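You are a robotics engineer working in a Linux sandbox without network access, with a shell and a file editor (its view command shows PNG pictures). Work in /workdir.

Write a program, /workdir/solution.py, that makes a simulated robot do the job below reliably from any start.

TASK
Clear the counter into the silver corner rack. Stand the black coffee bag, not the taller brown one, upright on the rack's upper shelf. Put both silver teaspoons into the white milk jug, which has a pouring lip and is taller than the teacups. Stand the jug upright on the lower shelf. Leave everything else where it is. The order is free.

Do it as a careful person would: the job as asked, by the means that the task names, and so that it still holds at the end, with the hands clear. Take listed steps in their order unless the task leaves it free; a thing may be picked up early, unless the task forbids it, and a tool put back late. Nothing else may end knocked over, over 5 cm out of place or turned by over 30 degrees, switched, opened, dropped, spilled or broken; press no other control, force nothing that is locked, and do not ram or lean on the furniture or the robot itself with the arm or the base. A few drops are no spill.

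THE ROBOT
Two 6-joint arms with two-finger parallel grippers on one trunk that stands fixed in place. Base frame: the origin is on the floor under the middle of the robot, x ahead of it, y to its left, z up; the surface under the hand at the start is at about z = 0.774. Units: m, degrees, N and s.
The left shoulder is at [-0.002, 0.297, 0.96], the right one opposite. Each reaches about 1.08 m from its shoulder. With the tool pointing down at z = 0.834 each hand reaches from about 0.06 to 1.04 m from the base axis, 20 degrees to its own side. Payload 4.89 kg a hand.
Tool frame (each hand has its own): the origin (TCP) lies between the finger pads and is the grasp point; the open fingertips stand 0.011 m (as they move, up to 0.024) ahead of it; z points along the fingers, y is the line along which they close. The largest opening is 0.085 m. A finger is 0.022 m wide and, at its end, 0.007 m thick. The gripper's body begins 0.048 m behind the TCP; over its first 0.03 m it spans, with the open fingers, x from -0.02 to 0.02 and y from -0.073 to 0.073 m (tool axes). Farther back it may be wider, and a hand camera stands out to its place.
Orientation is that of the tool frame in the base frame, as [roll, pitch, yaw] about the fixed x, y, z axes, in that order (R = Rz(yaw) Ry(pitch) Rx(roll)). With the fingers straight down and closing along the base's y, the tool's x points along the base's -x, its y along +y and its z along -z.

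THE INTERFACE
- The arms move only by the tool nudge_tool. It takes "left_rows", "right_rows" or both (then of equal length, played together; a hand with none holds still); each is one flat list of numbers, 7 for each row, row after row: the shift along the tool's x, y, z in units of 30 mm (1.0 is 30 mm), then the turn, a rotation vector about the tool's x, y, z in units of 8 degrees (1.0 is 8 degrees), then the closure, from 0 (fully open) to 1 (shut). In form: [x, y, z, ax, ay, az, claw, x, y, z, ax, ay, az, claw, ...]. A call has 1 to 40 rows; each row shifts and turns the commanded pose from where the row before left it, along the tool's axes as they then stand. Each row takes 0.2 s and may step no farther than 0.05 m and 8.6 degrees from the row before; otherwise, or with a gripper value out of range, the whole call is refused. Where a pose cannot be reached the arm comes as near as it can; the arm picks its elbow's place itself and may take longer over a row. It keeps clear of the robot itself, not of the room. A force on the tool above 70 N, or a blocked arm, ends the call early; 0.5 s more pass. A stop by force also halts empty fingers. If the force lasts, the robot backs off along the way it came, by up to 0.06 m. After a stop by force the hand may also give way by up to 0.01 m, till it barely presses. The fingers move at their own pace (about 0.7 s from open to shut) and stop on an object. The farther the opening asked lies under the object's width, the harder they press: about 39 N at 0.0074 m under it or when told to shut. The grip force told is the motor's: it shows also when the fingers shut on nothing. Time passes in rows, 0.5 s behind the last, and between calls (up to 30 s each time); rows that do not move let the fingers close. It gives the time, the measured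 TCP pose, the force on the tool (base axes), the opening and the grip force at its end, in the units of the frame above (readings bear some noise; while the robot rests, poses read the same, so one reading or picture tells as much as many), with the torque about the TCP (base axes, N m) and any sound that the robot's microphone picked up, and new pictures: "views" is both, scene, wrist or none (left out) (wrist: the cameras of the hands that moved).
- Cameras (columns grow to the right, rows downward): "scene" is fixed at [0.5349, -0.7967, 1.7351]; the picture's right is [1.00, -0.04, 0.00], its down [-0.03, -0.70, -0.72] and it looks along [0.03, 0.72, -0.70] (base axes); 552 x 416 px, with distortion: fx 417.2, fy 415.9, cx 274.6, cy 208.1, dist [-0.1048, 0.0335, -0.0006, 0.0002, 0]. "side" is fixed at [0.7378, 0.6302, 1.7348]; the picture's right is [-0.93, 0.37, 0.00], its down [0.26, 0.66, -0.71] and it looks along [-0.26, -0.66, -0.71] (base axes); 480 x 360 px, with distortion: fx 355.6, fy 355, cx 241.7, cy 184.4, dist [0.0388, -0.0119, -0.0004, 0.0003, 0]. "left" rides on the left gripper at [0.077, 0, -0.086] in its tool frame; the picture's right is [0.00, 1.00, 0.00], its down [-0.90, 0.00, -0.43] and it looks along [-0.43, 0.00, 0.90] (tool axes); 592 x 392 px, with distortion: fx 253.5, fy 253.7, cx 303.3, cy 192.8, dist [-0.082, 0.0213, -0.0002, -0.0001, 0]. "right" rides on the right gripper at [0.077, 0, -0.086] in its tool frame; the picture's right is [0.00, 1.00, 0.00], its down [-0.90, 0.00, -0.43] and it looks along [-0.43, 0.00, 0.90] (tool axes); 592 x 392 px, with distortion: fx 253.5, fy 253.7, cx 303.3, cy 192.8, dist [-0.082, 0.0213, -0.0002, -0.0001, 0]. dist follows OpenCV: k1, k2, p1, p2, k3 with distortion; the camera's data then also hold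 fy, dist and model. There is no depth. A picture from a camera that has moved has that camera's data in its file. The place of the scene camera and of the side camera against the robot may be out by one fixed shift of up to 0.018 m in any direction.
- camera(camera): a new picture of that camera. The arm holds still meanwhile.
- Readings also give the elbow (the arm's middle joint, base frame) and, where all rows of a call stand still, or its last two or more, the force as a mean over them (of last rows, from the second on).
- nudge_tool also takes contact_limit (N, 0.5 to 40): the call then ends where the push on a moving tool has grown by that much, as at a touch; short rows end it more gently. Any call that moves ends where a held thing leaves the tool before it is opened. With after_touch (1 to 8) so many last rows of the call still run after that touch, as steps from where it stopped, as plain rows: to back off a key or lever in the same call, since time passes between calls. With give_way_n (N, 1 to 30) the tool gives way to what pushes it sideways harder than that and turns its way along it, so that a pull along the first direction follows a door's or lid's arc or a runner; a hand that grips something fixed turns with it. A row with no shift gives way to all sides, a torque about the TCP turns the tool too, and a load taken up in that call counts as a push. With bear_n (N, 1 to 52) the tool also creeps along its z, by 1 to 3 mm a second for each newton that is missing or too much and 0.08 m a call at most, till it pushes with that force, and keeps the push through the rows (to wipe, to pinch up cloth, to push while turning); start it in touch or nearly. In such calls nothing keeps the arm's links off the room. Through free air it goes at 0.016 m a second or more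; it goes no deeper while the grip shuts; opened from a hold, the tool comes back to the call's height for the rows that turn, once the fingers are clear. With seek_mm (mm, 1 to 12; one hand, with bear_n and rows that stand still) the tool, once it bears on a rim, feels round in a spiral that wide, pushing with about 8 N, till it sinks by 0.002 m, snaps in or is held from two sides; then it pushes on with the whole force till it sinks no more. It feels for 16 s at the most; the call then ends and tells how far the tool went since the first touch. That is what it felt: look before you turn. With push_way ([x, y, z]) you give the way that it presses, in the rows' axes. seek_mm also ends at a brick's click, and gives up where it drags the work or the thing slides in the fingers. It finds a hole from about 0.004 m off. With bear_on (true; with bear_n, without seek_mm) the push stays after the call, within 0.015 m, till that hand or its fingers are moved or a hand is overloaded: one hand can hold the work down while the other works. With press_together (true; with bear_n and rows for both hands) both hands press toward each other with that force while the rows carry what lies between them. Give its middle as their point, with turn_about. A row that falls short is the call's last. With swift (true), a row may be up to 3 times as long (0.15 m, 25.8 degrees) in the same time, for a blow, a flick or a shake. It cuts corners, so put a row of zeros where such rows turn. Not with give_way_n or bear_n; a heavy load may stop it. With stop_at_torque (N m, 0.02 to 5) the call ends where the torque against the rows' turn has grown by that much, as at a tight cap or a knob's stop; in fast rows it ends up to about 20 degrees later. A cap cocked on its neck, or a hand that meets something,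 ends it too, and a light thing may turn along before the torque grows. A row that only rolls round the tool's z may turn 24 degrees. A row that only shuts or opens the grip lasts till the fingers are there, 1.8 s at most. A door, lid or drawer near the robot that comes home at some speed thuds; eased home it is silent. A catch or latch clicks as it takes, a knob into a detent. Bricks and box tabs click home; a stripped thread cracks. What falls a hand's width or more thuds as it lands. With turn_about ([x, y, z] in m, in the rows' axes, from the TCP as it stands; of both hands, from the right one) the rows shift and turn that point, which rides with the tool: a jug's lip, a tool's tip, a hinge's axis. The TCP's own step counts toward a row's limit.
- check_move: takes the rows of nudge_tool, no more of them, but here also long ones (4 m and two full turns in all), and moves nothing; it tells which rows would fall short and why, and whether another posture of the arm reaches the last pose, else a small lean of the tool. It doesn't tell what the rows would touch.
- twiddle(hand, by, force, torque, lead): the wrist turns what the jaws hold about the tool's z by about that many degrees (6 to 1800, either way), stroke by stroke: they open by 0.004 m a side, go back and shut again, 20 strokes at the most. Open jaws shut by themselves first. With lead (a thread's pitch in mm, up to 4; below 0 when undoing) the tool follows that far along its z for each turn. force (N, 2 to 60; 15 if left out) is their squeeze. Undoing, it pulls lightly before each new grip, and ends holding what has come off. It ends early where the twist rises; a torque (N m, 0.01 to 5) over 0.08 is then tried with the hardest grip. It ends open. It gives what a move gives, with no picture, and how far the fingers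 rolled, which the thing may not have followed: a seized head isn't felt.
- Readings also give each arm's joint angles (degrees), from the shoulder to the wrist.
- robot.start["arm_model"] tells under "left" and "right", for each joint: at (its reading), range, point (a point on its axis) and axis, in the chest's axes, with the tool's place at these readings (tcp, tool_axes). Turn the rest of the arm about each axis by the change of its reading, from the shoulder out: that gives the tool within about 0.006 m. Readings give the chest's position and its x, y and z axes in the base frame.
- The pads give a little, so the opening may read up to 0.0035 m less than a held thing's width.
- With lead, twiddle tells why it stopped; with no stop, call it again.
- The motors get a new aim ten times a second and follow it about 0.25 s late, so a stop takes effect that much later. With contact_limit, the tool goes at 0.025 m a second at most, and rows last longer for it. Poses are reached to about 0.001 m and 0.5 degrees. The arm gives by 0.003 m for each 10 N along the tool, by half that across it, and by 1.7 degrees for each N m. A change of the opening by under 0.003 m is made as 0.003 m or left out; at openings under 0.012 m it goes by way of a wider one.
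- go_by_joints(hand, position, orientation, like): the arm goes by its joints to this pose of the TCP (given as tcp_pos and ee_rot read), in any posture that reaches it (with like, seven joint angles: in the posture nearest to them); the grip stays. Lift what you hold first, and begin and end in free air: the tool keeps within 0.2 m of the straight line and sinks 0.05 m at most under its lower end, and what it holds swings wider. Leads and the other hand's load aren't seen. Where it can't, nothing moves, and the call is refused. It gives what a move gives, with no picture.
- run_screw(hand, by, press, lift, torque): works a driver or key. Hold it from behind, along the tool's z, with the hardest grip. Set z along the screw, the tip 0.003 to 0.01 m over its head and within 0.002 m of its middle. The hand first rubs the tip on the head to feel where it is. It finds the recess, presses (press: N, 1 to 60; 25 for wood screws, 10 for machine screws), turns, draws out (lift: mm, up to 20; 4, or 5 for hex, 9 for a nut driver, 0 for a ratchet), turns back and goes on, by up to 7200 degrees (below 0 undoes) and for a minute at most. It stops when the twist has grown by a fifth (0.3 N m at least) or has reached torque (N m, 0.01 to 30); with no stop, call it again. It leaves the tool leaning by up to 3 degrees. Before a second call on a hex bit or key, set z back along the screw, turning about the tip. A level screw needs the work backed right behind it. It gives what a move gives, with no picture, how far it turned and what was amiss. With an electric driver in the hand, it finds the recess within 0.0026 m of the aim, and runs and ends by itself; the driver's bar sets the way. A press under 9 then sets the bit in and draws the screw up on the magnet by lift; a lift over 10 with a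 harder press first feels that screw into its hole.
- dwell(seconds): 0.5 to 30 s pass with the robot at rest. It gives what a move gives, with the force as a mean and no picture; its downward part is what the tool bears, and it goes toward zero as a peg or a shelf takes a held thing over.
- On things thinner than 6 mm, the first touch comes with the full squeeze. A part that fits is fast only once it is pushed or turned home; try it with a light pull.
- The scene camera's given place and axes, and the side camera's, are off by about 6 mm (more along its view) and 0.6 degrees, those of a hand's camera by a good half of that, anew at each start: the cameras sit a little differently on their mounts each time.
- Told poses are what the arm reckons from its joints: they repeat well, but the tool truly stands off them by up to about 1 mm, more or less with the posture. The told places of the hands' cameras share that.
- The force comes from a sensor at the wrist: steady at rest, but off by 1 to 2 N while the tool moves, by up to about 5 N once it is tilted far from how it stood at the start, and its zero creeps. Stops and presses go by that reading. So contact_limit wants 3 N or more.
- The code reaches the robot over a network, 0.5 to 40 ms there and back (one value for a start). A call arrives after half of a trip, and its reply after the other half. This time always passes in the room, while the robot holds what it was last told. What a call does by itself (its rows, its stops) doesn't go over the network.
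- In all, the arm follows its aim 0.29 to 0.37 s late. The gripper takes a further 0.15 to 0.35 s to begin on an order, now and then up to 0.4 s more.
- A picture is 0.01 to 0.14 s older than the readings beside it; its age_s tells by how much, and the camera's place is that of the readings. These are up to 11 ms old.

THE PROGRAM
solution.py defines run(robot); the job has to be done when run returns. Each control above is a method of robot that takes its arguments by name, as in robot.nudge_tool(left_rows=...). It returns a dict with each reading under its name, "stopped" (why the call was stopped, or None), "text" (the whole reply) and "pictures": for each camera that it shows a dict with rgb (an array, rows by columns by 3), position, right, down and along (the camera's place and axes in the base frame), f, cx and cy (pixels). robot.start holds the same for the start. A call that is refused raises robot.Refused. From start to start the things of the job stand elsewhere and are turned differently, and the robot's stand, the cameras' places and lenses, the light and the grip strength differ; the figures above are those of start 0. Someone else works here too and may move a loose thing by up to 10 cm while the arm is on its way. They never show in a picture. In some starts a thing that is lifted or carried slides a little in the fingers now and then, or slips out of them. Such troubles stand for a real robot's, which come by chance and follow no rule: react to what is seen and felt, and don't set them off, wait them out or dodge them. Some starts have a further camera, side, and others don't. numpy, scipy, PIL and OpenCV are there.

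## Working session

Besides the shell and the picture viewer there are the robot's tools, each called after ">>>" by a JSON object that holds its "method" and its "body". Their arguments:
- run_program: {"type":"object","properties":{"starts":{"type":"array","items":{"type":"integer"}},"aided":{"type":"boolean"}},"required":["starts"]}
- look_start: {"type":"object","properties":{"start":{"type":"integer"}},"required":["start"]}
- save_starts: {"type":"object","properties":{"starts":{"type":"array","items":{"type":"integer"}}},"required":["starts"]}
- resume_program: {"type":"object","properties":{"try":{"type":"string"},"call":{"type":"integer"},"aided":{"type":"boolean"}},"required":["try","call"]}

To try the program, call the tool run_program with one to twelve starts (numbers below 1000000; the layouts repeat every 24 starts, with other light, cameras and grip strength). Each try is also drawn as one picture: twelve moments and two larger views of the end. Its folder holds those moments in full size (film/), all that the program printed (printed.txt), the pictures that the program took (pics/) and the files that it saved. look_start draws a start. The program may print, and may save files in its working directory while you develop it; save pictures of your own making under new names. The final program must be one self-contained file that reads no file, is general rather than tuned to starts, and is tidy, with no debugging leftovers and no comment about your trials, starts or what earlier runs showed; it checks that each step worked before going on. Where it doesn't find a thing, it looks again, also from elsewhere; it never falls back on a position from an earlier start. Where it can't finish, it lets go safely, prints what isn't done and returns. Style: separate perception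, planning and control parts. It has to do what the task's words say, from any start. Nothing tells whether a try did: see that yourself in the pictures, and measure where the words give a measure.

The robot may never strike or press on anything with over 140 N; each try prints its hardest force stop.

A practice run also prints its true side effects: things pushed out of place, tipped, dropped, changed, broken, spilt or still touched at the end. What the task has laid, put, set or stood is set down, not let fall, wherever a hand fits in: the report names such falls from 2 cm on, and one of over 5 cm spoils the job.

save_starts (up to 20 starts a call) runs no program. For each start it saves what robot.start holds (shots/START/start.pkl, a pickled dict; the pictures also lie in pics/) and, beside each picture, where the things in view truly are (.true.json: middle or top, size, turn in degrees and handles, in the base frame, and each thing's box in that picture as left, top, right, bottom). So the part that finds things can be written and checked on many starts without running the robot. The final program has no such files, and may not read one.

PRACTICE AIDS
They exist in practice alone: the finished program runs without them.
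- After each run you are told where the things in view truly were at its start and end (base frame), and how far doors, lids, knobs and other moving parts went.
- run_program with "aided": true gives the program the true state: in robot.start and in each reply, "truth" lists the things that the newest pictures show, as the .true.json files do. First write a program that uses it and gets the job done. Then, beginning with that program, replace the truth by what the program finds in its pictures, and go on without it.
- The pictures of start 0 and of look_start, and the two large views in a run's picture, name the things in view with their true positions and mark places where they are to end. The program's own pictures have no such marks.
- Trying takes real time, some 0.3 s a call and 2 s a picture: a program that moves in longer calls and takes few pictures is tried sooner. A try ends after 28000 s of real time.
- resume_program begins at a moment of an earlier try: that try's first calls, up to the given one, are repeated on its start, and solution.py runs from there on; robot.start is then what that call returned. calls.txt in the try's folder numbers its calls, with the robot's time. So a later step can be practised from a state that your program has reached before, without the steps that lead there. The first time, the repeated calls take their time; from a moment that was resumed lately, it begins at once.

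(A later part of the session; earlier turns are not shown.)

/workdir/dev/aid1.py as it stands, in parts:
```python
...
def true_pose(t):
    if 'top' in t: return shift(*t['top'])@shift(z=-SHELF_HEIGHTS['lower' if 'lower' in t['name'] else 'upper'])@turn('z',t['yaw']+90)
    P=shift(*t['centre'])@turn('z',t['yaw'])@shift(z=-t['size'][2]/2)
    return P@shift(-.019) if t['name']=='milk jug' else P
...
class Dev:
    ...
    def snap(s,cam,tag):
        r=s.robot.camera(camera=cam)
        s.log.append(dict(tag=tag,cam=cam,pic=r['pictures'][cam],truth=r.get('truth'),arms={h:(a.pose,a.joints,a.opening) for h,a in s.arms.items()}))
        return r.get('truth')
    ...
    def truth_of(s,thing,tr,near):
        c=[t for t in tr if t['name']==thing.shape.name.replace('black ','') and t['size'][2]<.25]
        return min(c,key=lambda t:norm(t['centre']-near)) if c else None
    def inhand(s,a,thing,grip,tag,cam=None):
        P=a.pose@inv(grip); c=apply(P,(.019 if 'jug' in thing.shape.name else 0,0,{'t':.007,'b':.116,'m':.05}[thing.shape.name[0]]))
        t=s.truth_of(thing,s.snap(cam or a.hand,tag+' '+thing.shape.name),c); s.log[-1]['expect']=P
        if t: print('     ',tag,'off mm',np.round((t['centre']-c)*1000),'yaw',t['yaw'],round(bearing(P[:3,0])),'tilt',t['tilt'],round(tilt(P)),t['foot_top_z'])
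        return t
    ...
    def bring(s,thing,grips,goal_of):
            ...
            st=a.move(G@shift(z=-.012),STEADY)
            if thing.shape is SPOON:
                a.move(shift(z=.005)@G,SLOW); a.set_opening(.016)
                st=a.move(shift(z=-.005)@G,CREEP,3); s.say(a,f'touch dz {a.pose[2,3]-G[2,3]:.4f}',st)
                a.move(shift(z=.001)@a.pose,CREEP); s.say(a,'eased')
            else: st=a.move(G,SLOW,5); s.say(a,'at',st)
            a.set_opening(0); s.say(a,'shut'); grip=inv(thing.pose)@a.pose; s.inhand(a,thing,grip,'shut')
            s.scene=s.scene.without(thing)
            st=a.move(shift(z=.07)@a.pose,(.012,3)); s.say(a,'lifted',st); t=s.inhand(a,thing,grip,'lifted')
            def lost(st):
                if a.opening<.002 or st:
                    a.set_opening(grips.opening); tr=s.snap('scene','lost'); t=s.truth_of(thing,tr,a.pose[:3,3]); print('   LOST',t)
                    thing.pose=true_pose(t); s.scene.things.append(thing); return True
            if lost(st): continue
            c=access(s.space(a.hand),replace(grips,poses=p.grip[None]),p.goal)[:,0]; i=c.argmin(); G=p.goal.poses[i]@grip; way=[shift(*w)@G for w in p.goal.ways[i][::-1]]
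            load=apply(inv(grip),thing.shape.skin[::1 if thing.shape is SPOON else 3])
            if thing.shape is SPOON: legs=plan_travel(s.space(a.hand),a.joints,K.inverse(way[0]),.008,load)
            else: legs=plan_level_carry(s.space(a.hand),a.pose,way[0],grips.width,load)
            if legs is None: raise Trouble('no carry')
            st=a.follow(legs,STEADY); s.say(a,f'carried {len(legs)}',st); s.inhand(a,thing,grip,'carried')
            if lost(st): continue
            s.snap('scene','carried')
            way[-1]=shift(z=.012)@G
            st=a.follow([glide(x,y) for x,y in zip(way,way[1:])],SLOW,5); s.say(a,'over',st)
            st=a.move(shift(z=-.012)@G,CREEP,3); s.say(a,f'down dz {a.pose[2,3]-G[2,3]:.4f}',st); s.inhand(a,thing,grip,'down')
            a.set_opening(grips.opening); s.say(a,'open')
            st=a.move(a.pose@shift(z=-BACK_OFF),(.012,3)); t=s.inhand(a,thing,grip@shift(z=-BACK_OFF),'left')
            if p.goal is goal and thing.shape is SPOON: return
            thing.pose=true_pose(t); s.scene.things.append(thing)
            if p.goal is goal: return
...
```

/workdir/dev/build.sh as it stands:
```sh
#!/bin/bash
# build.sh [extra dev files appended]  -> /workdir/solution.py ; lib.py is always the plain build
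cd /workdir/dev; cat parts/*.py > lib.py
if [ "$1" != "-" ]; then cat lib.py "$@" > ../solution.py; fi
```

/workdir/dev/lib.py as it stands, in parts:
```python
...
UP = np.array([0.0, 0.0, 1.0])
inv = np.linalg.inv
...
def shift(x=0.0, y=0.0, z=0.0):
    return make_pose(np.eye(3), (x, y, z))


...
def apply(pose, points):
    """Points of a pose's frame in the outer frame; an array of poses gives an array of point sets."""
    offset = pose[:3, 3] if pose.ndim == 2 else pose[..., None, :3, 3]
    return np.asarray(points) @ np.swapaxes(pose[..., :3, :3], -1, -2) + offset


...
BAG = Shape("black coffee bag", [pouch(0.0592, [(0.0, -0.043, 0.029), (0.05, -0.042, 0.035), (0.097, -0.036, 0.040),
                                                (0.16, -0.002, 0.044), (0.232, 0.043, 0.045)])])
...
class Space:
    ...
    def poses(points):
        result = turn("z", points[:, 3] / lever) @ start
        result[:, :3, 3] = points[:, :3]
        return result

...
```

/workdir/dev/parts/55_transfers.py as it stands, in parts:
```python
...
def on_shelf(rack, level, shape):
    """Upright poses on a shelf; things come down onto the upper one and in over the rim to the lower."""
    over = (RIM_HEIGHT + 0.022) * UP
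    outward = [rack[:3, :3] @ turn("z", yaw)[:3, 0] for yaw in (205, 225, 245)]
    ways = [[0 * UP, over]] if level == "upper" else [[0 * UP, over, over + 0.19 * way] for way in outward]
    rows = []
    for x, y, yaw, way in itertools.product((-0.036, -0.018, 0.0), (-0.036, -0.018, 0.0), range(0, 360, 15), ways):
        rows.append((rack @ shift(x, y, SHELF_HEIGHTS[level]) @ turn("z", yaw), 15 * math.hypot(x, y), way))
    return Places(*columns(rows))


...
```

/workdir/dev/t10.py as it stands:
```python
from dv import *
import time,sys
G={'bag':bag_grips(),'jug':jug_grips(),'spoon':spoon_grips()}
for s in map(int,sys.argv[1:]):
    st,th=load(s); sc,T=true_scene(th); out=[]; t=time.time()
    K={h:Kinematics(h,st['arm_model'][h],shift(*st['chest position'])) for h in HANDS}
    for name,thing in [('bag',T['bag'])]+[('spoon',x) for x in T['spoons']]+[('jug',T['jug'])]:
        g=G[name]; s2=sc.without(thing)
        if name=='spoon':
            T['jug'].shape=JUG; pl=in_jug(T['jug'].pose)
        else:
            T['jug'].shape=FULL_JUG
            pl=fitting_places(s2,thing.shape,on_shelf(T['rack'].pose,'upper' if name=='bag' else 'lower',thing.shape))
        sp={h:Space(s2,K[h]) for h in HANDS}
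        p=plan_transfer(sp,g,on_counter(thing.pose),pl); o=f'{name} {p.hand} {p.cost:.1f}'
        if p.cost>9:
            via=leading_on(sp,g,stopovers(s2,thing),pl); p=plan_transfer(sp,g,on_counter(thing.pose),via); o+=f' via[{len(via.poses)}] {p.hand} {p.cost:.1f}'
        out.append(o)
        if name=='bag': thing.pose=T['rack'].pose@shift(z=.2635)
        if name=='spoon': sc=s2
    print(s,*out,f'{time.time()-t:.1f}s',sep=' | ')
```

View /workdir/view/a.png

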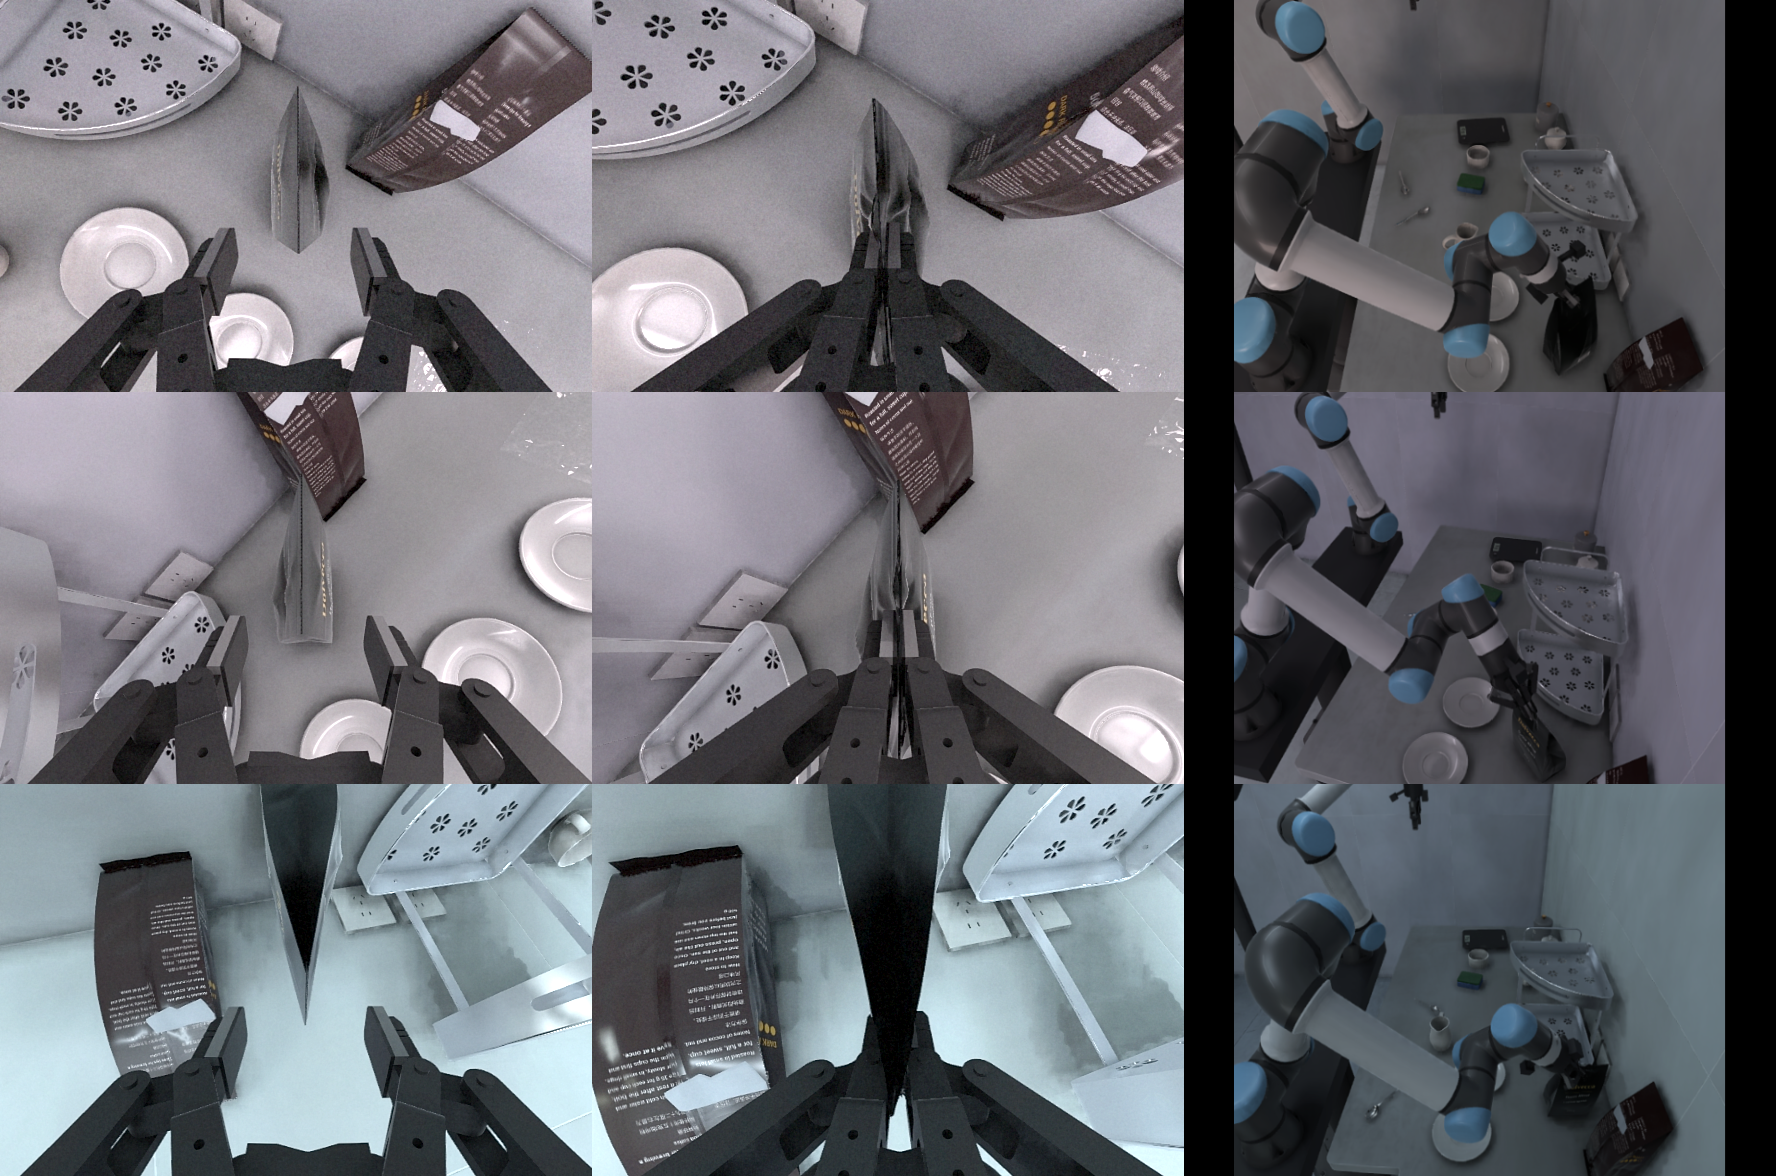

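```bash
cd /workdir/dev; export OMP_NUM_THREADS=1 OPENBLAS_NUM_THREADS=1
python - <<'E'
p='aid1.py'; s=open(p).read()
s=s.replace("replace('black ','') and t['size'][2]<.25]","replace('black ','') and t.get('size',[0]*3)[2]<.25]")
s=s.replace("        if t: print('     ',tag","        if t and 'size' not in t: print('     ',tag,'off mm (bag frame)',np.round((t['centre']-c)@P[:3,:3]*1000),'corners',np.round(apply(inv(P),np.array(t['corners']))*1000).tolist(),'top',t['top_z'])\n        elif t: print('     ',tag")
s=s.replace("    P=shift(*t['centre'])@turn","    if 'size' not in t: return shift(*t['centre'])@shift(z=-.116)\n    P=shift(*t['centre'])@turn")
s=s.replace("if a.opening<.002 or st:","if (a.opening<.002 and thing.shape is not BAG) or st:")
s=s.replace("thing.pose=true_pose(t); s.scene.things.append(thing)\n            if p.goal is goal: return","thing.pose=true_pose(t) if 'size' in t else p.goal.poses[i]; s.scene.things.append(thing)\n            if p.goal is goal: return")
s=s.replace("t=s.inhand(a,thing,grip,'lifted')\n","t=s.inhand(a,thing,grip,'lifted')\n            if thing.shape is BAG: s.snap('scene','lifted')\n")
s=s.replace("way[-1]=shift(z=.012)@G","way[-1]=shift(z=.03 if thing.shape is BAG else .012)@G")
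open(p,'w').write(s)
p='parts/55_transfers.py'; s=open(p).read()
s=s.replace('[[0 * UP, over]] if','[[0 * UP, over + 0.02 * UP]] if')
open(p,'w').write(s)
E
./build.sh aid1.py
```

```text
(no output)
```

>>> {"method": "run_program", "body": {"starts": [0,3,4], "aided": true}}

```text
start 0: the program ran to its end; ended at 309 s after 187 calls; force stops 0; side effects: none; picture: runs/005_start0/film.png
truly, at the start (base frame, m): coffee bag middle [0.8, -0.383, 0.89], turned 26.0 degrees; corner rack upper shelf top [0.852, -0.065, 1.038], turned -91.0 degrees; teaspoon middle [0.349, 0.082, 0.781], turned 30.0 degrees; milk jug middle [0.519, -0.068, 0.824], turned -165.0 degrees; teaspoon middle [0.297, 0.253, 0.781], turned -74.0 degrees; corner rack lower shelf top [0.852, -0.065, 0.788], turned -91.0 degrees
truly, at the end (base frame, m): coffee bag middle [0.802, -0.031, 1.151]; corner rack upper shelf top [0.852, -0.065, 1.038], turned -91.0 degrees; teaspoon middle [0.354, 0.083, 0.781], turned 30.0 degrees; milk jug middle [0.831, -0.071, 0.838], turned -30.0 degrees; teaspoon middle [0.797, -0.053, 0.861], turned -32.0 degrees; corner rack lower shelf top [0.852, -0.065, 0.788], turned -91.0 degrees
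truly, parts that move: kitchen scale tare button slides from 0 (shut) to 2 (open) mm: -0 at the start, -0 to -0 on the way, -0 at the end
25, -0.2, 0.22] open 0.0084 38.7  
      shut off mm [0. 0. 0.] yaw -122.0 -122 tilt 0 0 [0.774, 0.789]
  234.4 left lifted p [0.3677, 0.2998, 0.8716] F [-2.0, 2.0, -1.2] [-0.3, -0.2, 0.23] open 0.0084 38.3  
      lifted off mm [ 0.  1. -0.] yaw -122.0 -122 tilt 0 0 [0.844, 0.858]
  241.9 left carried 2 p [0.5218, -0.068, 1.0191] F [0.7, -2.6, 2.7] [0.13, 0.38, 0.24] open 0.0084 38.6  
      carried off mm [-0. -0. -0.] yaw -165.0 -167 tilt 86 86 [0.898, 1.038]
  246.8 left over p [0.5226, -0.0662, 0.9179] F [0.7, -3.1, 2.6] [0.18, 0.36, 0.32] open 0.0084 38.8  
  250.9 left down dz -0.0032 p [0.5219, -0.0661, 0.9027] F [1.0, -3.1, 3.6] [0.15, 0.38, 0.32] open 0.0084 38.5 stopped in row 18 (left hand): the force on the tool changed by as much as was asked; the commanded pose now lies on the row's line, as far along as the tool got 
      down off mm [-1.  0.  0.] yaw -168.0 -166 tilt 86 86 [0.782, 0.922]
  252.6 left open p [0.5219, -0.0661, 0.9027] F [0.6, -2.9, 3.2] [0.16, 0.38, 0.3] open 0.026 0.1  
      left off mm [18.  5. -4.] yaw -166.0 -166 tilt 71 86 [0.779, 0.917]
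milk jug plan left 5.831248317277682 final
  265.1 left pre p [0.5768, 0.0041, 0.8833] F [-3.8, 2.5, -0.8] [-0.27, -0.22, 0.57] open 0.0852 0.2  
  268.4 left at p [0.5381, -0.0632, 0.8378] F [-3.2, 2.4, -0.1] [-0.18, -0.22, 0.51] open 0.0852 0.1  
  270.3 left shut p [0.5381, -0.063, 0.8378] F [-2.7, 2.5, -0.3] [-0.21, -0.18, 0.5] open 0.0703 38.6  
      shut off mm [ 1. -1.  0.] yaw -165.0 -165 tilt 0 0 [0.774, 0.874]
  272.8 left lifted p [0.5377, -0.0632, 0.907] F [-3.1, 3.0, -3.1] [-0.27, -0.21, 0.52] open 0.0703 38.7  
      lifted off mm [ 0. -1.  1.] yaw -165.0 -165 tilt 0 0 [0.844, 0.944]
  279.8 left carried 2 p [0.6418, -0.1414, 0.9179] F [0.5, -3.2, 0.9] [0.11, 0.45, 0.35] open 0.0701 37.8  
      carried off mm [-1.  1. -0.] yaw -31.0 -31 tilt 0 0 [0.854, 0.954]
  291.2 left over p [0.8162, -0.0627, 0.8632] F [0.2, -3.1, 1.2] [0.11, 0.46, 0.34] open 0.0701 38.9  
  294.6 left down dz -0.0004 p [0.8145, -0.0623, 0.8514] F [0.3, -3.3, 3.5] [0.14, 0.36, 0.37] open 0.0701 38.4 stopped in row 14 (left hand): the force on the tool changed by as much as was asked; the commanded pose now lies on the row's line, as far along as the tool got 
      down off mm [-0.  2.  0.] yaw -31.0 -31 tilt 0 0 [0.788, 0.888]
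  296.3 left open p [0.8145, -0.0622, 0.8516] F [0.3, -3.0, 3.3] [0.12, 0.41, 0.34] open 0.0852 0.1  
      left off mm [-1.  1.  1.] yaw -30.0 -31 tilt 0 0 [0.788, 0.888]

start 3: the program ran to its end; ended at 259 s after 152 calls; force stops 0; side effects: coffee bag black was dropped, not set down; coffee bag was let fall 7 cm into its place; picture: runs/005_start3/film.png
truly, at the start (base frame, m): coffee bag middle [0.821, -0.385, 0.888], turned 131.0 degrees; corner rack upper shelf top [0.89, -0.121, 1.036], turned -94.0 degrees; teaspoon middle [0.434, -0.046, 0.779], turned 151.0 degrees; milk jug middle [0.639, -0.021, 0.822], turned -94.0 degrees; teaspoon middle [0.405, 0.069, 0.779], turned 14.0 degrees; corner rack lower shelf top [0.89, -0.121, 0.786], turned -94.0 degrees
truly, at the end (base frame, m): coffee bag middle [0.786, -0.407, 0.886]; corner rack upper shelf top [0.89, -0.121, 1.036], turned -94.0 degrees; teaspoon middle [0.839, -0.13, 0.859], turned 39.0 degrees; milk jug middle [0.869, -0.105, 0.836], turned 40.0 degrees; teaspoon middle [0.443, 0.003, 0.779], turned 14.0 degrees; corner rack lower shelf top [0.89, -0.121, 0.786], turned -94.0 degrees
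 left pre p [0.3469, -0.0257, 0.8735] F [0.4, -0.4, -1.1] [0.01, 0.01, 0.04] open 0.0259 0.1  
  197.9 left touch dz -0.0008 p [0.3963, -0.0121, 0.7984] F [0.4, -0.5, -0.6] [0.01, 0.05, 0.05] open 0.0159 0.0 stopped in row 8 (left hand): the force on the tool changed by as much as was asked; the commanded pose now lies on the row's line, as far along as the tool got 
  199.2 left eased p [0.3964, -0.0119, 0.7994] F [0.4, -0.4, -0.6] [0.01, 0.03, 0.03] open 0.0159 0.1  
  200.8 left shut p [0.3964, -0.0119, 0.7994] F [0.3, -0.1, -0.6] [-0.02, 0.04, 0.02] open 0.0089 28.4  
      shut off mm [ 0. -0.  0.] yaw 15.0 15 tilt 5 0 [0.771, 0.787]
  202.6 left lifted p [0.3962, -0.0113, 0.8572] F [0.4, -0.5, -1.1] [0.0, 0.01, 0.03] open 0.0 23.9 stopped in row 7 (left hand): the held thing left the tool; the commanded pose is now the measured one 
      lifted off mm [ -2.   1. -58.] yaw 14.0 15 tilt 13 0 [0.769, 0.79]
   LOST {'name': 'teaspoon', 'centre': [0.443, 0.003, 0.779], 'size': [0.14, 0.029, 0.014], 'yaw': 14.0, 'tilt': 13, 'foot_top_z': [0.769, 0.79], 'handles': [[0.424, -0.002, 0.779]]}
milk jug plan left 5.376148254654878 final
  214.9 left pre p [0.6842, 0.0622, 0.8807] F [-1.8, -0.9, 1.7] [0.2, -0.3, 0.12] open 0.0853 0.0  
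  218.2 left at p [0.6398, -0.0024, 0.8359] F [-1.1, -0.9, 2.2] [0.26, -0.29, 0.03] open 0.0853 0.1  
  220.7 left shut p [0.64, -0.0023, 0.8361] F [-0.8, -0.9, 1.9] [0.24, -0.26, 0.05] open 0.0699 29.0  
      shut off mm [-0.  0.  0.] yaw -94.0 -94 tilt 0 0 [0.772, 0.872]
  223.2 left lifted p [0.6396, -0.0028, 0.9064] F [-1.3, -1.3, -1.1] [0.22, -0.27, 0.01] open 0.0699 28.4  
      lifted off mm [-1.  1. -0.] yaw -94.0 -94 tilt 0 0 [0.842, 0.942]
  230.3 left carried 2 p [0.6785, -0.1858, 0.9157] F [0.1, -0.3, -4.1] [-0.07, -0.1, 0.04] open 0.0689 26.0  
      carried off mm [ 1. -1. -2.] yaw 40.0 41 tilt 0 0 [0.849, 0.95]
  241.7 left over p [0.8559, -0.116, 0.8614] F [0.3, -0.2, -3.2] [-0.1, 0.01, 0.05] open 0.0689 25.6  
  245.0 left down dz 0.0019 p [0.8546, -0.117, 0.852] F [0.7, -1.1, -0.8] [0.01, -0.07, 0.1] open 0.0689 25.5 stopped in row 14 (left hand): the force on the tool changed by as much as was asked; the commanded pose now lies on the row's line, as far along as the tool got 
      down off mm [ 1. -1. -2.] yaw 40.0 41 tilt 0 0 [0.786, 0.886]
  246.7 left open p [0.8546, -0.117, 0.852] F [0.6, -0.7, -1.2] [-0.03, -0.04, 0.11] open 0.0853 0.0  
      left off mm [ 1. -1. -2.] yaw 40.0 41 tilt 0 0 [0.786, 0.886]

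start 4: the program ran to its end; ended at 305 s after 146 calls; force stops 0; side effects: milk jug tipped; milk jug was dropped, not set down; picture: runs/005_start4/film.png
truly, at the start (base frame, m): coffee bag middle [0.856, -0.315, 0.884], turned -179.0 degrees; corner rack upper shelf top [0.861, -0.055, 1.032], turned -93.0 degrees; teaspoon middle [0.327, -0.291, 0.775], turned -127.0 degrees; milk jug middle [0.483, -0.058, 0.818], turned 88.0 degrees; teaspoon middle [0.413, 0.117, 0.775], turned -40.0 degrees; corner rack lower shelf top [0.861, -0.055, 0.782], turned -93.0 degrees
truly, at the end (base frame, m): coffee bag middle [0.823, -0.108, 1.146]; corner rack upper shelf top [0.861, -0.055, 1.032], turned -93.0 degrees; teaspoon middle [0.541, -0.13, 0.778], turned 69.0 degrees; milk jug middle [0.535, -0.089, 0.797], turned 154.0 degrees; teaspoon middle [0.4, 0.079, 0.776], turned -51.0 degrees; corner rack lower shelf top [0.861, -0.055, 0.782], turned -93.0 degrees
089, 0.775]]}
  jug moved (np.float64(5.551115123125783e-17), np.float64(2.333594189276571e-17))
teaspoon plan right 6.800636096924665 final
  189.4 right pre p [0.3492, 0.1227, 0.8819] F [0.4, 0.0, -0.2] [0.0, 0.06, -0.04] open 0.026 0.1  
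  196.7 right touch dz -0.0005 p [0.3649, 0.1049, 0.7948] F [0.0, -0.4, 0.1] [0.02, 0.0, -0.01] open 0.016 0.1 stopped in row 9 (right hand): the force on the tool changed by as much as was asked; the commanded pose now lies on the row's line, as far along as the tool got 
  198.0 right eased p [0.3647, 0.105, 0.7956] F [-0.2, -0.2, 0.1] [0.01, -0.01, -0.02] open 0.016 0.0  
  199.7 right shut p [0.3647, 0.105, 0.7956] F [-0.1, 0.1, -0.3] [-0.02, -0.02, -0.02] open 0.0084 23.0  
      shut off mm [ 0. -0.  1.] yaw -50.0 -50 tilt 0 0 [0.768, 0.783]
  201.5 right lifted p [0.3648, 0.1049, 0.8586] F [-0.3, 0.3, -0.9] [-0.09, -0.03, -0.04] open 0.0 19.1 stopped in row 7 (right hand): the held thing left the tool; the commanded pose is now the measured one 
      lifted off mm [  9.   5. -62.] yaw -51.0 -50 tilt 176 0 [0.765, 0.788]
   LOST {'name': 'teaspoon', 'centre': [0.4, 0.079, 0.776], 'size': [0.14, 0.029, 0.014], 'yaw': -51.0, 'tilt': 176, 'foot_top_z': [0.765, 0.788], 'handles': [[0.388, 0.094, 0.778]]}
milk jug plan left 7.397517740515404 final
  221.4 left pre p [0.4408, -0.1434, 0.8773] F [-1.9, -2.6, 0.6] [0.18, -0.07, 0.01] open 0.0852 0.1  
  224.8 left at p [0.4821, -0.0767, 0.8325] F [-2.2, -3.3, 0.2] [0.26, -0.11, 0.01] open 0.0852 0.1  
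  226.7 left shut p [0.4822, -0.0768, 0.8326] F [-1.6, -3.2, 3.5] [0.32, -0.02, 0.04] open 0.07 22.7  
      shut off mm [-0.  0.  0.] yaw 89.0 88 tilt 0 0 [0.768, 0.868]
  229.1 left lifted p [0.4818, -0.0778, 0.9018] F [-2.4, -2.9, -2.6] [0.22, -0.13, -0.04] open 0.07 22.8  
      lifted off mm [-1.  0.  1.] yaw 89.0 88 tilt 0 0 [0.838, 0.938]
  231.3 left carried 2 p [0.5708, -0.102, 0.9082] F [-2.0, -2.6, -1.9] [0.16, -0.04, 0.15] open 0.07 22.9  
      carried off mm [-0. -1.  0.] yaw 64.0 64 tilt 0 0 [0.843, 0.944]
  233.1 left over p [0.571, -0.1019, 0.9086] F [-2.4, -2.7, -2.1] [0.19, -0.07, 0.15] open 0.07 22.8  
  292.0 left down dz 0.0619 p [0.571, -0.1019, 0.9085] F [-2.2, -2.7, -2.1] [0.18, -0.08, 0.14] open 0.07 22.2  
      down off mm [ 0. -1.  0.] yaw 64.0 64 tilt 0 0 [0.844, 0.944]
  294.1 left open p [0.5712, -0.1018, 0.9082] F [-2.5, -2.8, 0.3] [0.22, -0.12, 0.16] open 0.0852 0.0  
      left off mm [-45.  -4. -96.] yaw 154.0 63 tilt 95 0 [0.736, 0.859]
```

```bash
cd /workdir/runs; for s in 0 3 4; do echo "== $s"; sed 's/stopped in row \([0-9]*\) ([a-z]* hand): the force.*/STOP-F \1/; s/stopped in row \([0-9]*\) ([a-z]* hand): the held.*/STOP-LOST \1/; s/ p \[[^]]*\]//; s/, .size.*//' 005_start$s/printed.txt | grep -v -E " (pre|at|eased|open) F" | awk '/milk jug plan/{exit} {print}' | sed 's/\] \[[^]]*\] open/] open/' | cut -c1-170; done
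```

```text
== 0
black coffee bag plan right 0.9022915817989812 final
  41.8 right shut F [-0.9, 1.4, -1.0] open 0.0012 33.0  
      shut off mm (bag frame) [-0. 16. -1.] corners [[59.0, -42.0, 1.0], [58.0, 44.0, 148.0], [-59.0, 44.0, 165.0], [-59.0, -43.0, 1.0]] top 1.005
  44.3 right lifted F [-1.1, 1.1, -3.8] open 0.0012 33.3  
      lifted off mm (bag frame) [-3. 32. -8.] corners [[60.0, -2.0, 32.0], [57.0, 72.0, -3.0], [-61.0, 63.0, -5.0], [-56.0, -11.0, 30.0]] top 1.075
  51.4 right carried 3 F [-1.1, 0.7, -3.3] open 0.0012 32.7  
      carried off mm (bag frame) [-16.  35. -12.] corners [[41.0, 1.0, 41.0], [39.0, 77.0, -7.0], [-77.0, 77.0, -3.0], [-77.0, 1.0, 28.0]] top 1.351
  54.5 right over F [-0.7, 1.3, -3.2] open 0.0008 32.1  
  60.5 right down dz 0.0075 F [-0.8, 1.5, -1.2] open 0.0016 33.0 STOP-F 27
      down off mm (bag frame) [-13.  33.  -4.] corners [[51.0, -3.0, 40.0], [45.0, 69.0, 31.0], [-72.0, 61.0, 15.0], [-67.0, -11.0, 40.0]] top 1.278
      left off mm (bag frame) [-13.  57.  -9.] corners [[50.0, -3.0, -5.0], [41.0, 100.0, 218.0], [-75.0, 92.0, 219.0], [-68.0, -9.0, -6.0]] top 1.264
  jug moved (np.float64(1.1102230246251565e-16), np.float64(0.0))
teaspoon plan left 5.027015960795049 final
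  83.9 left touch dz -0.0004 F [0.8, -1.8, 3.2] open 0.0161 0.1 STOP-F 8
  87.2 left shut F [-0.2, -1.3, 7.2] open 0.0 28.9  
      shut off mm [0. 2. 0.] yaw 30.0 30 tilt 4 0 [0.773, 0.789]
  88.5 left lifted F [1.1, -2.2, 2.0] open 0.0 30.9 STOP-LOST 3
      lifted off mm [  0.   2. -19.] yaw 30.0 30 tilt 5 0 [0.773, 0.79]
   LOST {'name': 'teaspoon', 'centre': [0.349, 0.084, 0.781]
  jug moved (np.float64(1.1102230246251565e-16), np.float64(0.0))
teaspoon plan left 5.027015960795057 final
  99.8 left touch dz -0.0003 F [1.2, -2.1, 2.3] open 0.0161 0.0 STOP-F 8
  102.7 left shut F [0.1, -1.2, 6.7] open 0.0 28.8  
      shut off mm [ 2. -1.  0.] yaw 31.0 30 tilt 2 0 [0.774, 0.789]
  103.9 left lifted F [1.1, -1.9, 1.6] open 0.0 31.6 STOP-LOST 3
      lifted off mm [  2.  -1. -19.] yaw 31.0 30 tilt 0 0 [0.774, 0.789]
   LOST {'name': 'teaspoon', 'centre': [0.351, 0.083, 0.781]
  jug moved (np.float64(1.1102230246251565e-16), np.float64(0.0))
teaspoon plan left 5.027015960795065 final
  115.1 left touch dz -0.0003 F [0.9, -2.1, 1.9] open 0.0161 0.0 STOP-F 8
  118.2 left shut F [0.5, -2.1, 7.0] open 0.0 28.7  
      shut off mm [0. 2. 0.] yaw 30.0 31 tilt 4 0 [0.773, 0.789]
  119.4 left lifted F [0.7, -1.7, 1.6] open 0.0 31.2 STOP-LOST 4
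      lifted off mm [ -0.   2. -22.] yaw 30.0 31 tilt 0 0 [0.774, 0.789]
   LOST {'name': 'teaspoon', 'centre': [0.351, 0.085, 0.781]
  jug moved (np.float64(1.1102230246251565e-16), np.float64(0.0))
teaspoon plan left 5.027015960795049 final
  130.5 left touch dz -0.0002 F [1.0, -1.7, 2.2] open 0.0161 0.0 STOP-F 8
  133.7 left shut F [1.4, -1.9, 3.1] open 0.0 30.9  
      shut off mm [ 3. -3.  0.] yaw 30.0 30 tilt 1 0 [0.774, 0.789]
  136.1 left lifted F [1.2, -2.2, 1.6] open 0.0 31.2  
      lifted off mm [  3.  -2. -70.] yaw 30.0 30 tilt 0 0 [0.774, 0.789]
   LOST {'name': 'teaspoon', 'centre': [0.354, 0.083, 0.781]
  jug moved (np.float64(1.1102230246251565e-16), np.float64(0.0))
teaspoon plan right 7.150443231624567 via
  159.4 right touch dz -0.0002 F [0.2, -0.2, 1.2] open 0.0161 0.1 STOP-F 8
  162.4 right shut F [0.3, -0.4, 0.0] open 0.0072 38.2  
      shut off mm [0. 0. 0.] yaw -74.0 -74 tilt 0 0 [0.774, 0.789]
  164.9 right lifted F [0.4, 0.2, -0.6] open 0.0072 38.7  
      lifted off mm [0. 0. 1.] yaw -74.0 -74 tilt 0 0 [0.845, 0.859]
  168.2 right carried 1 F [-0.9, 0.1, -0.2] open 0.0072 38.0  
      carried off mm [ 1. -0.  1.] yaw -120.0 -120 tilt 0 0 [0.844, 0.859]
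  171.3 right over F [0.0, 0.7, -0.1] open 0.0072 38.4  
  174.8 right down dz -0.0005 F [-0.1, 0.7, 1.1] open 0.0072 39.0 STOP-F 15
      down off mm [ 0. -1.  1.] yaw -120.0 -120 tilt 0 0 [0.774, 0.789]
      left off mm [ 0. -1.  0.] yaw -120.0 -120 tilt 0 0 [0.774, 0.789]
  jug moved (np.float64(1.1102230246251565e-16), np.float64(0.0))
teaspoon plan left 5.030098967298498 final
  197.5 left touch dz -0.0005 F [-1.7, 1.7, 0.2] open 0.0161 0.1 STOP-F 8
  200.5 left shut F [-2.1, 1.9, 1.3] open 0.0 31.6  
      shut off mm [ 2. -1.  0.] yaw -123.0 -120 tilt 5 0 [0.773, 0.79]
  203.0 left lifted F [-2.0, 1.8, -0.8] open 0.0 31.4  
      lifted off mm [  2.  -1. -70.] yaw -123.0 -120 tilt 5 0 [0.773, 0.79]
   LOST {'name': 'teaspoon', 'centre': [0.342, 0.258, 0.781]
  jug moved (np.float64(1.1102230246251565e-16), np.float64(0.0))
teaspoon plan left 5.027015960795065 final
  213.7 left touch dz -0.0003 F [-1.6, 1.6, -0.5] open 0.0161 0.1 STOP-F 8
  216.7 left shut F [-1.9, 2.0, 5.5] open 0.0 29.1  
      shut off mm [-1.  0.  0.] yaw -122.0 -123 tilt 2 0 [0.774, 0.789]
  217.8 left lifted F [-2.1, 2.0, -0.6] open 0.0 31.5 STOP-LOST 4
      lifted off mm [ -1.   0. -22.] yaw -122.0 -123 tilt 0 0 [0.774, 0.789]
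   LOST {'name': 'teaspoon', 'centre': [0.341, 0.258, 0.781]
  jug moved (np.float64(1.1102230246251565e-16), np.float64(0.0))
teaspoon plan left 5.027015960795065 final
  228.8 left touch dz -0.0004 F [-1.9, 1.9, -0.5] open 0.0161 0.1 STOP-F 8
  231.9 left shut F [-1.9, 1.7, -0.6] open 0.0084 38.7  
      shut off mm [0. 0. 0.] yaw -122.0 -122 tilt 0 0 [0.774, 0.789]
  234.4 left lifted F [-2.0, 2.0, -1.2] open 0.0084 38.3  
      lifted off mm [ 0.  1. -0.] yaw -122.0 -122 tilt 0 0 [0.844, 0.858]
  241.9 left carried 2 F [0.7, -2.6, 2.7] open 0.0084 38.6  
      carried off mm [-0. -0. -0.] yaw -165.0 -167 tilt 86 86 [0.898, 1.038]
  246.8 left over F [0.7, -3.1, 2.6] open 0.0084 38.8  
  250.9 left down dz -0.0032 F [1.0, -3.1, 3.6] open 0.0084 38.5 STOP-F 18
      down off mm [-1.  0.  0.] yaw -168.0 -166 tilt 86 86 [0.782, 0.922]
      left off mm [18.  5. -4.] yaw -166.0 -166 tilt 71 86 [0.779, 0.917]
== 3
black coffee bag plan right 0.8959750765575578 final
  41.5 right shut F [-0.4, 1.2, -1.4] open 0.0016 23.2  
      shut off mm (bag frame) [-0. 15. -1.] corners [[-59.0, -42.0, 1.0], [58.0, -43.0, 1.0], [57.0, 42.0, 133.0], [-55.0, 48.0, 232.0]] top 1.005
  44.0 right lifted F [0.5, 1.5, -4.3] open 0.0011 23.0  
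      lifted off mm (bag frame) [ -0.  26. -21.] corners [[-56.0, -15.0, 17.0], [61.0, -10.0, 19.0], [59.0, 63.0, -16.0], [-58.0, 59.0, -19.0]] top 1.059
  46.1 right carried 4 F [0.1, 1.4, -2.9] open 0.0 23.5 STOP-LOST 7
      carried off mm (bag frame) [  16.   48. -183.] corners [[-42.0, -1.0, -168.0], [79.0, 3.0, -167.0], [73.0, 78.0, -97.0], [-45.0, 74.0, -82.0]] top 1.007
   LOST {'name': 'coffee bag', 'centre': [0.789, -0.405, 0.886], 'corners': [[0.871, -0.407, 0.787], [0.787, -0.322, 0.788], [0.726, -0.385, 1.002], [0.808, -0.47, 1.001]
black coffee bag plan right 0.8959750765575578 final
  59.4 right shut F [-0.4, 1.2, -1.5] open 0.0 23.6  
      shut off mm (bag frame) [-2. -1.  0.] corners [[82.0, -2.0, 18.0], [-1.0, 83.0, 3.0], [-68.0, 18.0, 231.0], [15.0, -68.0, 230.0]] top 1.001
  61.9 right lifted F [0.1, 0.9, -2.3] open 0.0 23.5  
      lifted off mm (bag frame) [ -1.  -1. -70.] corners [[83.0, -2.0, -52.0], [-0.0, 83.0, -67.0], [-67.0, 17.0, 161.0], [15.0, -68.0, 160.0]] top 1.001
  68.8 right carried 3 F [-1.0, -0.7, -2.4] open 0.0 23.3  
      carried off mm (bag frame) [-267. -150. -351.] corners [[-204.0, -207.0, -333.0], [-211.0, -88.0, -348.0], [-304.0, -93.0, -120.0], [-298.0, -211.0, -120.0]] top 1.
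  71.9 right over F [-1.9, -0.5, -2.3] open 0.0 23.8  
  81.6 right down dz -0.0107 F [-1.3, 0.5, -2.4] open 0.0 23.5  
      down off mm (bag frame) [-265. -148. -256.] corners [[-203.0, -203.0, -238.0], [-210.0, -85.0, -253.0], [-304.0, -91.0, -25.0], [-297.0, -209.0, -26.0]] top 1.001
      left off mm (bag frame) [-265. -148. -255.] corners [[-202.0, -204.0, -237.0], [-209.0, -86.0, -252.0], [-303.0, -92.0, -24.0], [-297.0, -210.0, -26.0]] top 1.001
  jug moved (np.float64(1.1123893155135927e-16), np.float64(4.7127681994330576e-17))
teaspoon plan right 5.027015960795057 final
  99.5 right touch dz -0.0009 F [0.0, -0.7, 2.3] open 0.0159 0.0 STOP-F 8
  102.4 right shut F [-0.7, -1.3, 2.1] open 0.0084 28.9  
      shut off mm [ 0. -0.  0.] yaw 151.0 151 tilt 1 0 [0.772, 0.787]
  104.8 right lifted F [-0.3, -1.8, 0.5] open 0.0084 28.8  
      lifted off mm [ 0. -1. -1.] yaw 151.0 151 tilt 1 0 [0.842, 0.857]
  112.3 right carried 2 F [-2.6, -2.1, -2.6] open 0.0084 28.6  
      carried off mm [-0.  1.  1.] yaw -98.0 -92 tilt 86 86 [0.898, 1.039]
  117.2 right over F [-2.8, -2.8, -1.5] open 0.0084 29.0  
  121.6 right down dz -0.0038 F [-1.7, -1.9, 0.0] open 0.0084 28.6 STOP-F 19
      down off mm [-1.  0.  1.] yaw -99.0 -93 tilt 86 86 [0.779, 0.92]
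      left off mm [ 1. 18. -3.] yaw -95.0 -93 tilt 72 86 [0.777, 0.915]
  jug moved (np.float64(1.1123893155135927e-16), np.float64(4.7127681994330576e-17))
teaspoon plan left 5.027015960795057 final
  144.9 left touch dz -0.0008 F [0.4, -0.1, 0.4] open 0.0157 0.0 STOP-F 8
  147.8 left shut F [-0.1, -0.3, -0.5] open 0.0084 28.5  
      shut off mm [-0.  0.  0.] yaw 14.0 14 tilt 0 0 [0.772, 0.786]
  150.3 left lifted F [-0.3, -0.3, -1.3] open 0.0084 28.8  
      lifted off mm [-1.  0. -1.] yaw 14.0 14 tilt 0 0 [0.842, 0.857]
  152.9 left carried 3 F [-0.1, -0.6, 0.0] open 0.0 23.8 STOP-LOST 8
      carried off mm [ -46.   19. -110.] yaw 17.0 14 tilt 6 19 [0.771, 0.788]
   LOST {'name': 'teaspoon', 'centre': [0.442, 0.002, 0.779]
  jug moved (np.float64(1.1123893155135927e-16), np.float64(4.7127681994330576e-17))
teaspoon plan left 5.027015960795065 final
  164.3 left touch dz -0.0009 F [-0.1, -0.6, -0.2] open 0.0159 0.0 STOP-F 8
  167.4 left shut F [0.5, 0.1, 0.8] open 0.0 23.7  
      shut off mm [ 2. -3.  0.] yaw 17.0 17 tilt 0 0 [0.772, 0.786]
  169.9 left lifted F [0.5, -0.4, -1.3] open 0.0 23.7  
      lifted off mm [  2.  -3. -70.] yaw 17.0 17 tilt 0 0 [0.772, 0.786]
   LOST {'name': 'teaspoon', 'centre': [0.444, -0.001, 0.779]
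  jug moved (np.float64(1.1123893155135927e-16), np.float64(4.7127681994330576e-17))
teaspoon plan left 5.027015960795049 final
  181.2 left touch dz -0.0010 F [-0.2, -0.2, 0.2] open 0.0159 0.1 STOP-F 9
  184.2 left shut F [0.4, -0.3, 0.6] open 0.0 23.3  
      shut off mm [1. 2. 0.] yaw 15.0 17 tilt 4 0 [0.771, 0.787]
  186.7 left lifted F [0.5, -0.3, -1.5] open 0.0 23.6  
      lifted off mm [  1.   2. -69.] yaw 15.0 17 tilt 5 0 [0.771, 0.788]
   LOST {'name': 'teaspoon', 'centre': [0.445, 0.001, 0.779]
  jug moved (np.float64(1.1123893155135927e-16), np.float64(4.7127681994330576e-17))
teaspoon plan left 5.02701596079504 final
  197.9 left touch dz -0.0008 F [0.4, -0.5, -0.6] open 0.0159 0.0 STOP-F 8
  200.8 left shut F [0.3, -0.1, -0.6] open 0.0089 28.4  
      shut off mm [ 0. -0.  0.] yaw 15.0 15 tilt 5 0 [0.771, 0.787]
  202.6 left lifted F [0.4, -0.5, -1.1] open 0.0 23.9 STOP-LOST 7
      lifted off mm [ -2.   1. -58.] yaw 14.0 15 tilt 13 0 [0.769, 0.79]
   LOST {'name': 'teaspoon', 'centre': [0.443, 0.003, 0.779]
== 4
black coffee bag plan right 0.8999963508418887 final
  40.4 right shut F [1.5, -1.0, 1.4] open 0.0016 17.4  
      shut off mm (bag frame) [ 0. 15. -1.] corners [[-58.0, 44.0, 149.0], [-59.0, -42.0, 1.0], [58.0, -42.0, 1.0], [59.0, 43.0, 133.0]] top 1.002
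  42.9 right lifted F [1.7, -0.6, -1.8] open 0.0012 16.9  
      lifted off mm (bag frame) [-2. 30. -4.] corners [[-60.0, 67.0, -1.0], [-63.0, -7.0, 36.0], [55.0, -10.0, 35.0], [56.0, 64.0, -1.0]] top 1.072
  49.8 right carried 3 F [0.7, -0.8, -1.4] open 0.0016 17.0  
      carried off mm (bag frame) [14. 34. -8.] corners [[-39.0, 1.0, 57.0], [87.0, -1.0, 6.0], [89.0, 71.0, 6.0], [-40.0, 65.0, 72.0]] top 1.354
  52.9 right over F [1.3, -0.4, -1.3] open 0.0016 17.0  
  58.6 right down dz 0.0089 F [1.3, -1.1, 1.2] open 0.0016 17.3 STOP-F 26
      down off mm (bag frame) [11. 34. -6.] corners [[-42.0, -0.0, 34.0], [77.0, -2.0, 7.0], [79.0, 69.0, 3.0], [-44.0, 68.0, 78.0]] top 1.275
      left off mm (bag frame) [ 20.  60. -10.] corners [[-40.0, 1.0, -7.0], [78.0, -1.0, -7.0], [78.0, 97.0, 220.0], [-39.0, 96.0, 220.0]] top 1.261
  jug moved (np.float64(5.551115123125783e-17), np.float64(2.333594189276571e-17))
teaspoon plan left 5.027015960795065 final
  83.3 left touch dz -0.0008 F [0.0, 2.6, 0.8] open 0.016 0.0 STOP-F 9
  86.3 left shut F [1.1, 2.9, 0.4] open 0.0084 22.9  
      shut off mm [1. 0. 0.] yaw -127.0 -127 tilt 2 0 [0.768, 0.783]
  88.8 left lifted F [0.7, 2.9, -0.4] open 0.0084 23.0  
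      lifted off mm [ 0.  1. -0.] yaw -127.0 -127 tilt 2 0 [0.838, 0.853]
  97.3 left carried 2 F [0.6, 2.6, -0.3] open 0.0084 22.9  
      carried off mm [-0. -1.  2.] yaw 90.0 86 tilt 87 86 [0.896, 1.036]
  102.2 left over F [0.6, 2.9, 0.1] open 0.0084 22.5  
  106.7 left down dz -0.0051 F [0.6, 2.6, 1.8] open 0.0084 23.3 STOP-F 20
      down off mm [-0. -2.  2.] yaw 90.0 87 tilt 86 86 [0.776, 0.916]
      left off mm [ -0. -18.  -2.] yaw 91.0 87 tilt 71 86 [0.773, 0.911]
  jug moved (np.float64(5.551115123125783e-17), np.float64(2.333594189276571e-17))
teaspoon plan right 6.8006360969246735 final
  130.4 right touch dz -0.0008 F [0.1, 0.5, 1.0] open 0.0164 0.1 STOP-F 8
  133.6 right shut F [-0.3, 0.7, -0.2] open 0.0084 22.9  
      shut off mm [ 0. -0.  0.] yaw -39.0 -40 tilt 1 0 [0.768, 0.783]
  134.8 right lifted F [0.0, 0.4, -0.1] open 0.0 16.7 STOP-LOST 4
      lifted off mm [ -5.  -6. -31.] yaw -32.0 -40 tilt 18 0 [0.764, 0.787]
   LOST {'name': 'teaspoon', 'centre': [0.408, 0.111, 0.776]
  jug moved (np.float64(5.551115123125783e-17), np.float64(2.333594189276571e-17))
teaspoon plan right 6.7227524729236725 final
  146.3 right touch dz -0.0015 F [0.4, 0.0, 0.6] open 0.016 0.1 STOP-F 9
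  149.2 right shut F [0.1, 0.4, 7.7] open 0.0028 17.7  
      shut off mm [0. 0. 2.] yaw -27.0 -32 tilt 58 0 [0.76, 0.796]
  151.3 right lifted F [0.4, 0.0, -0.4] open 0.0 18.6 STOP-LOST 9
      lifted off mm [-17. -35. -67.] yaw -52.0 -32 tilt 0 0 [0.768, 0.782]
   LOST {'name': 'teaspoon', 'centre': [0.391, 0.075, 0.775]
  jug moved (np.float64(5.551115123125783e-17), np.float64(2.333594189276571e-17))
teaspoon plan left 6.764243111266738 final
  171.8 left touch dz -0.0008 F [0.1, -0.1, 0.8] open 0.0164 0.1 STOP-F 9
  174.8 left shut F [-0.4, 0.9, 5.2] open 0.0 13.5  
      shut off mm [ 0. -1.  0.] yaw -50.0 -52 tilt 1 0 [0.768, 0.783]
  176.0 left lifted F [-0.4, 0.3, 0.3] open 0.0 16.8 STOP-LOST 3
      lifted off mm [  0.  -1. -19.] yaw -50.0 -52 tilt 0 0 [0.768, 0.782]
   LOST {'name': 'teaspoon', 'centre': [0.391, 0.074, 0.775]
  jug moved (np.float64(5.551115123125783e-17), np.float64(2.333594189276571e-17))
teaspoon plan right 6.800636096924665 final
  196.7 right touch dz -0.0005 F [0.0, -0.4, 0.1] open 0.016 0.1 STOP-F 9
  199.7 right shut F [-0.1, 0.1, -0.3] open 0.0084 23.0  
      shut off mm [ 0. -0.  1.] yaw -50.0 -50 tilt 0 0 [0.768, 0.783]
  201.5 right lifted F [-0.3, 0.3, -0.9] open 0.0 19.1 STOP-LOST 7
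      lifted off mm [  9.   5. -62.] yaw -51.0 -50 tilt 176 0 [0.765, 0.788]
   LOST {'name': 'teaspoon', 'centre': [0.4, 0.079, 0.776]
```

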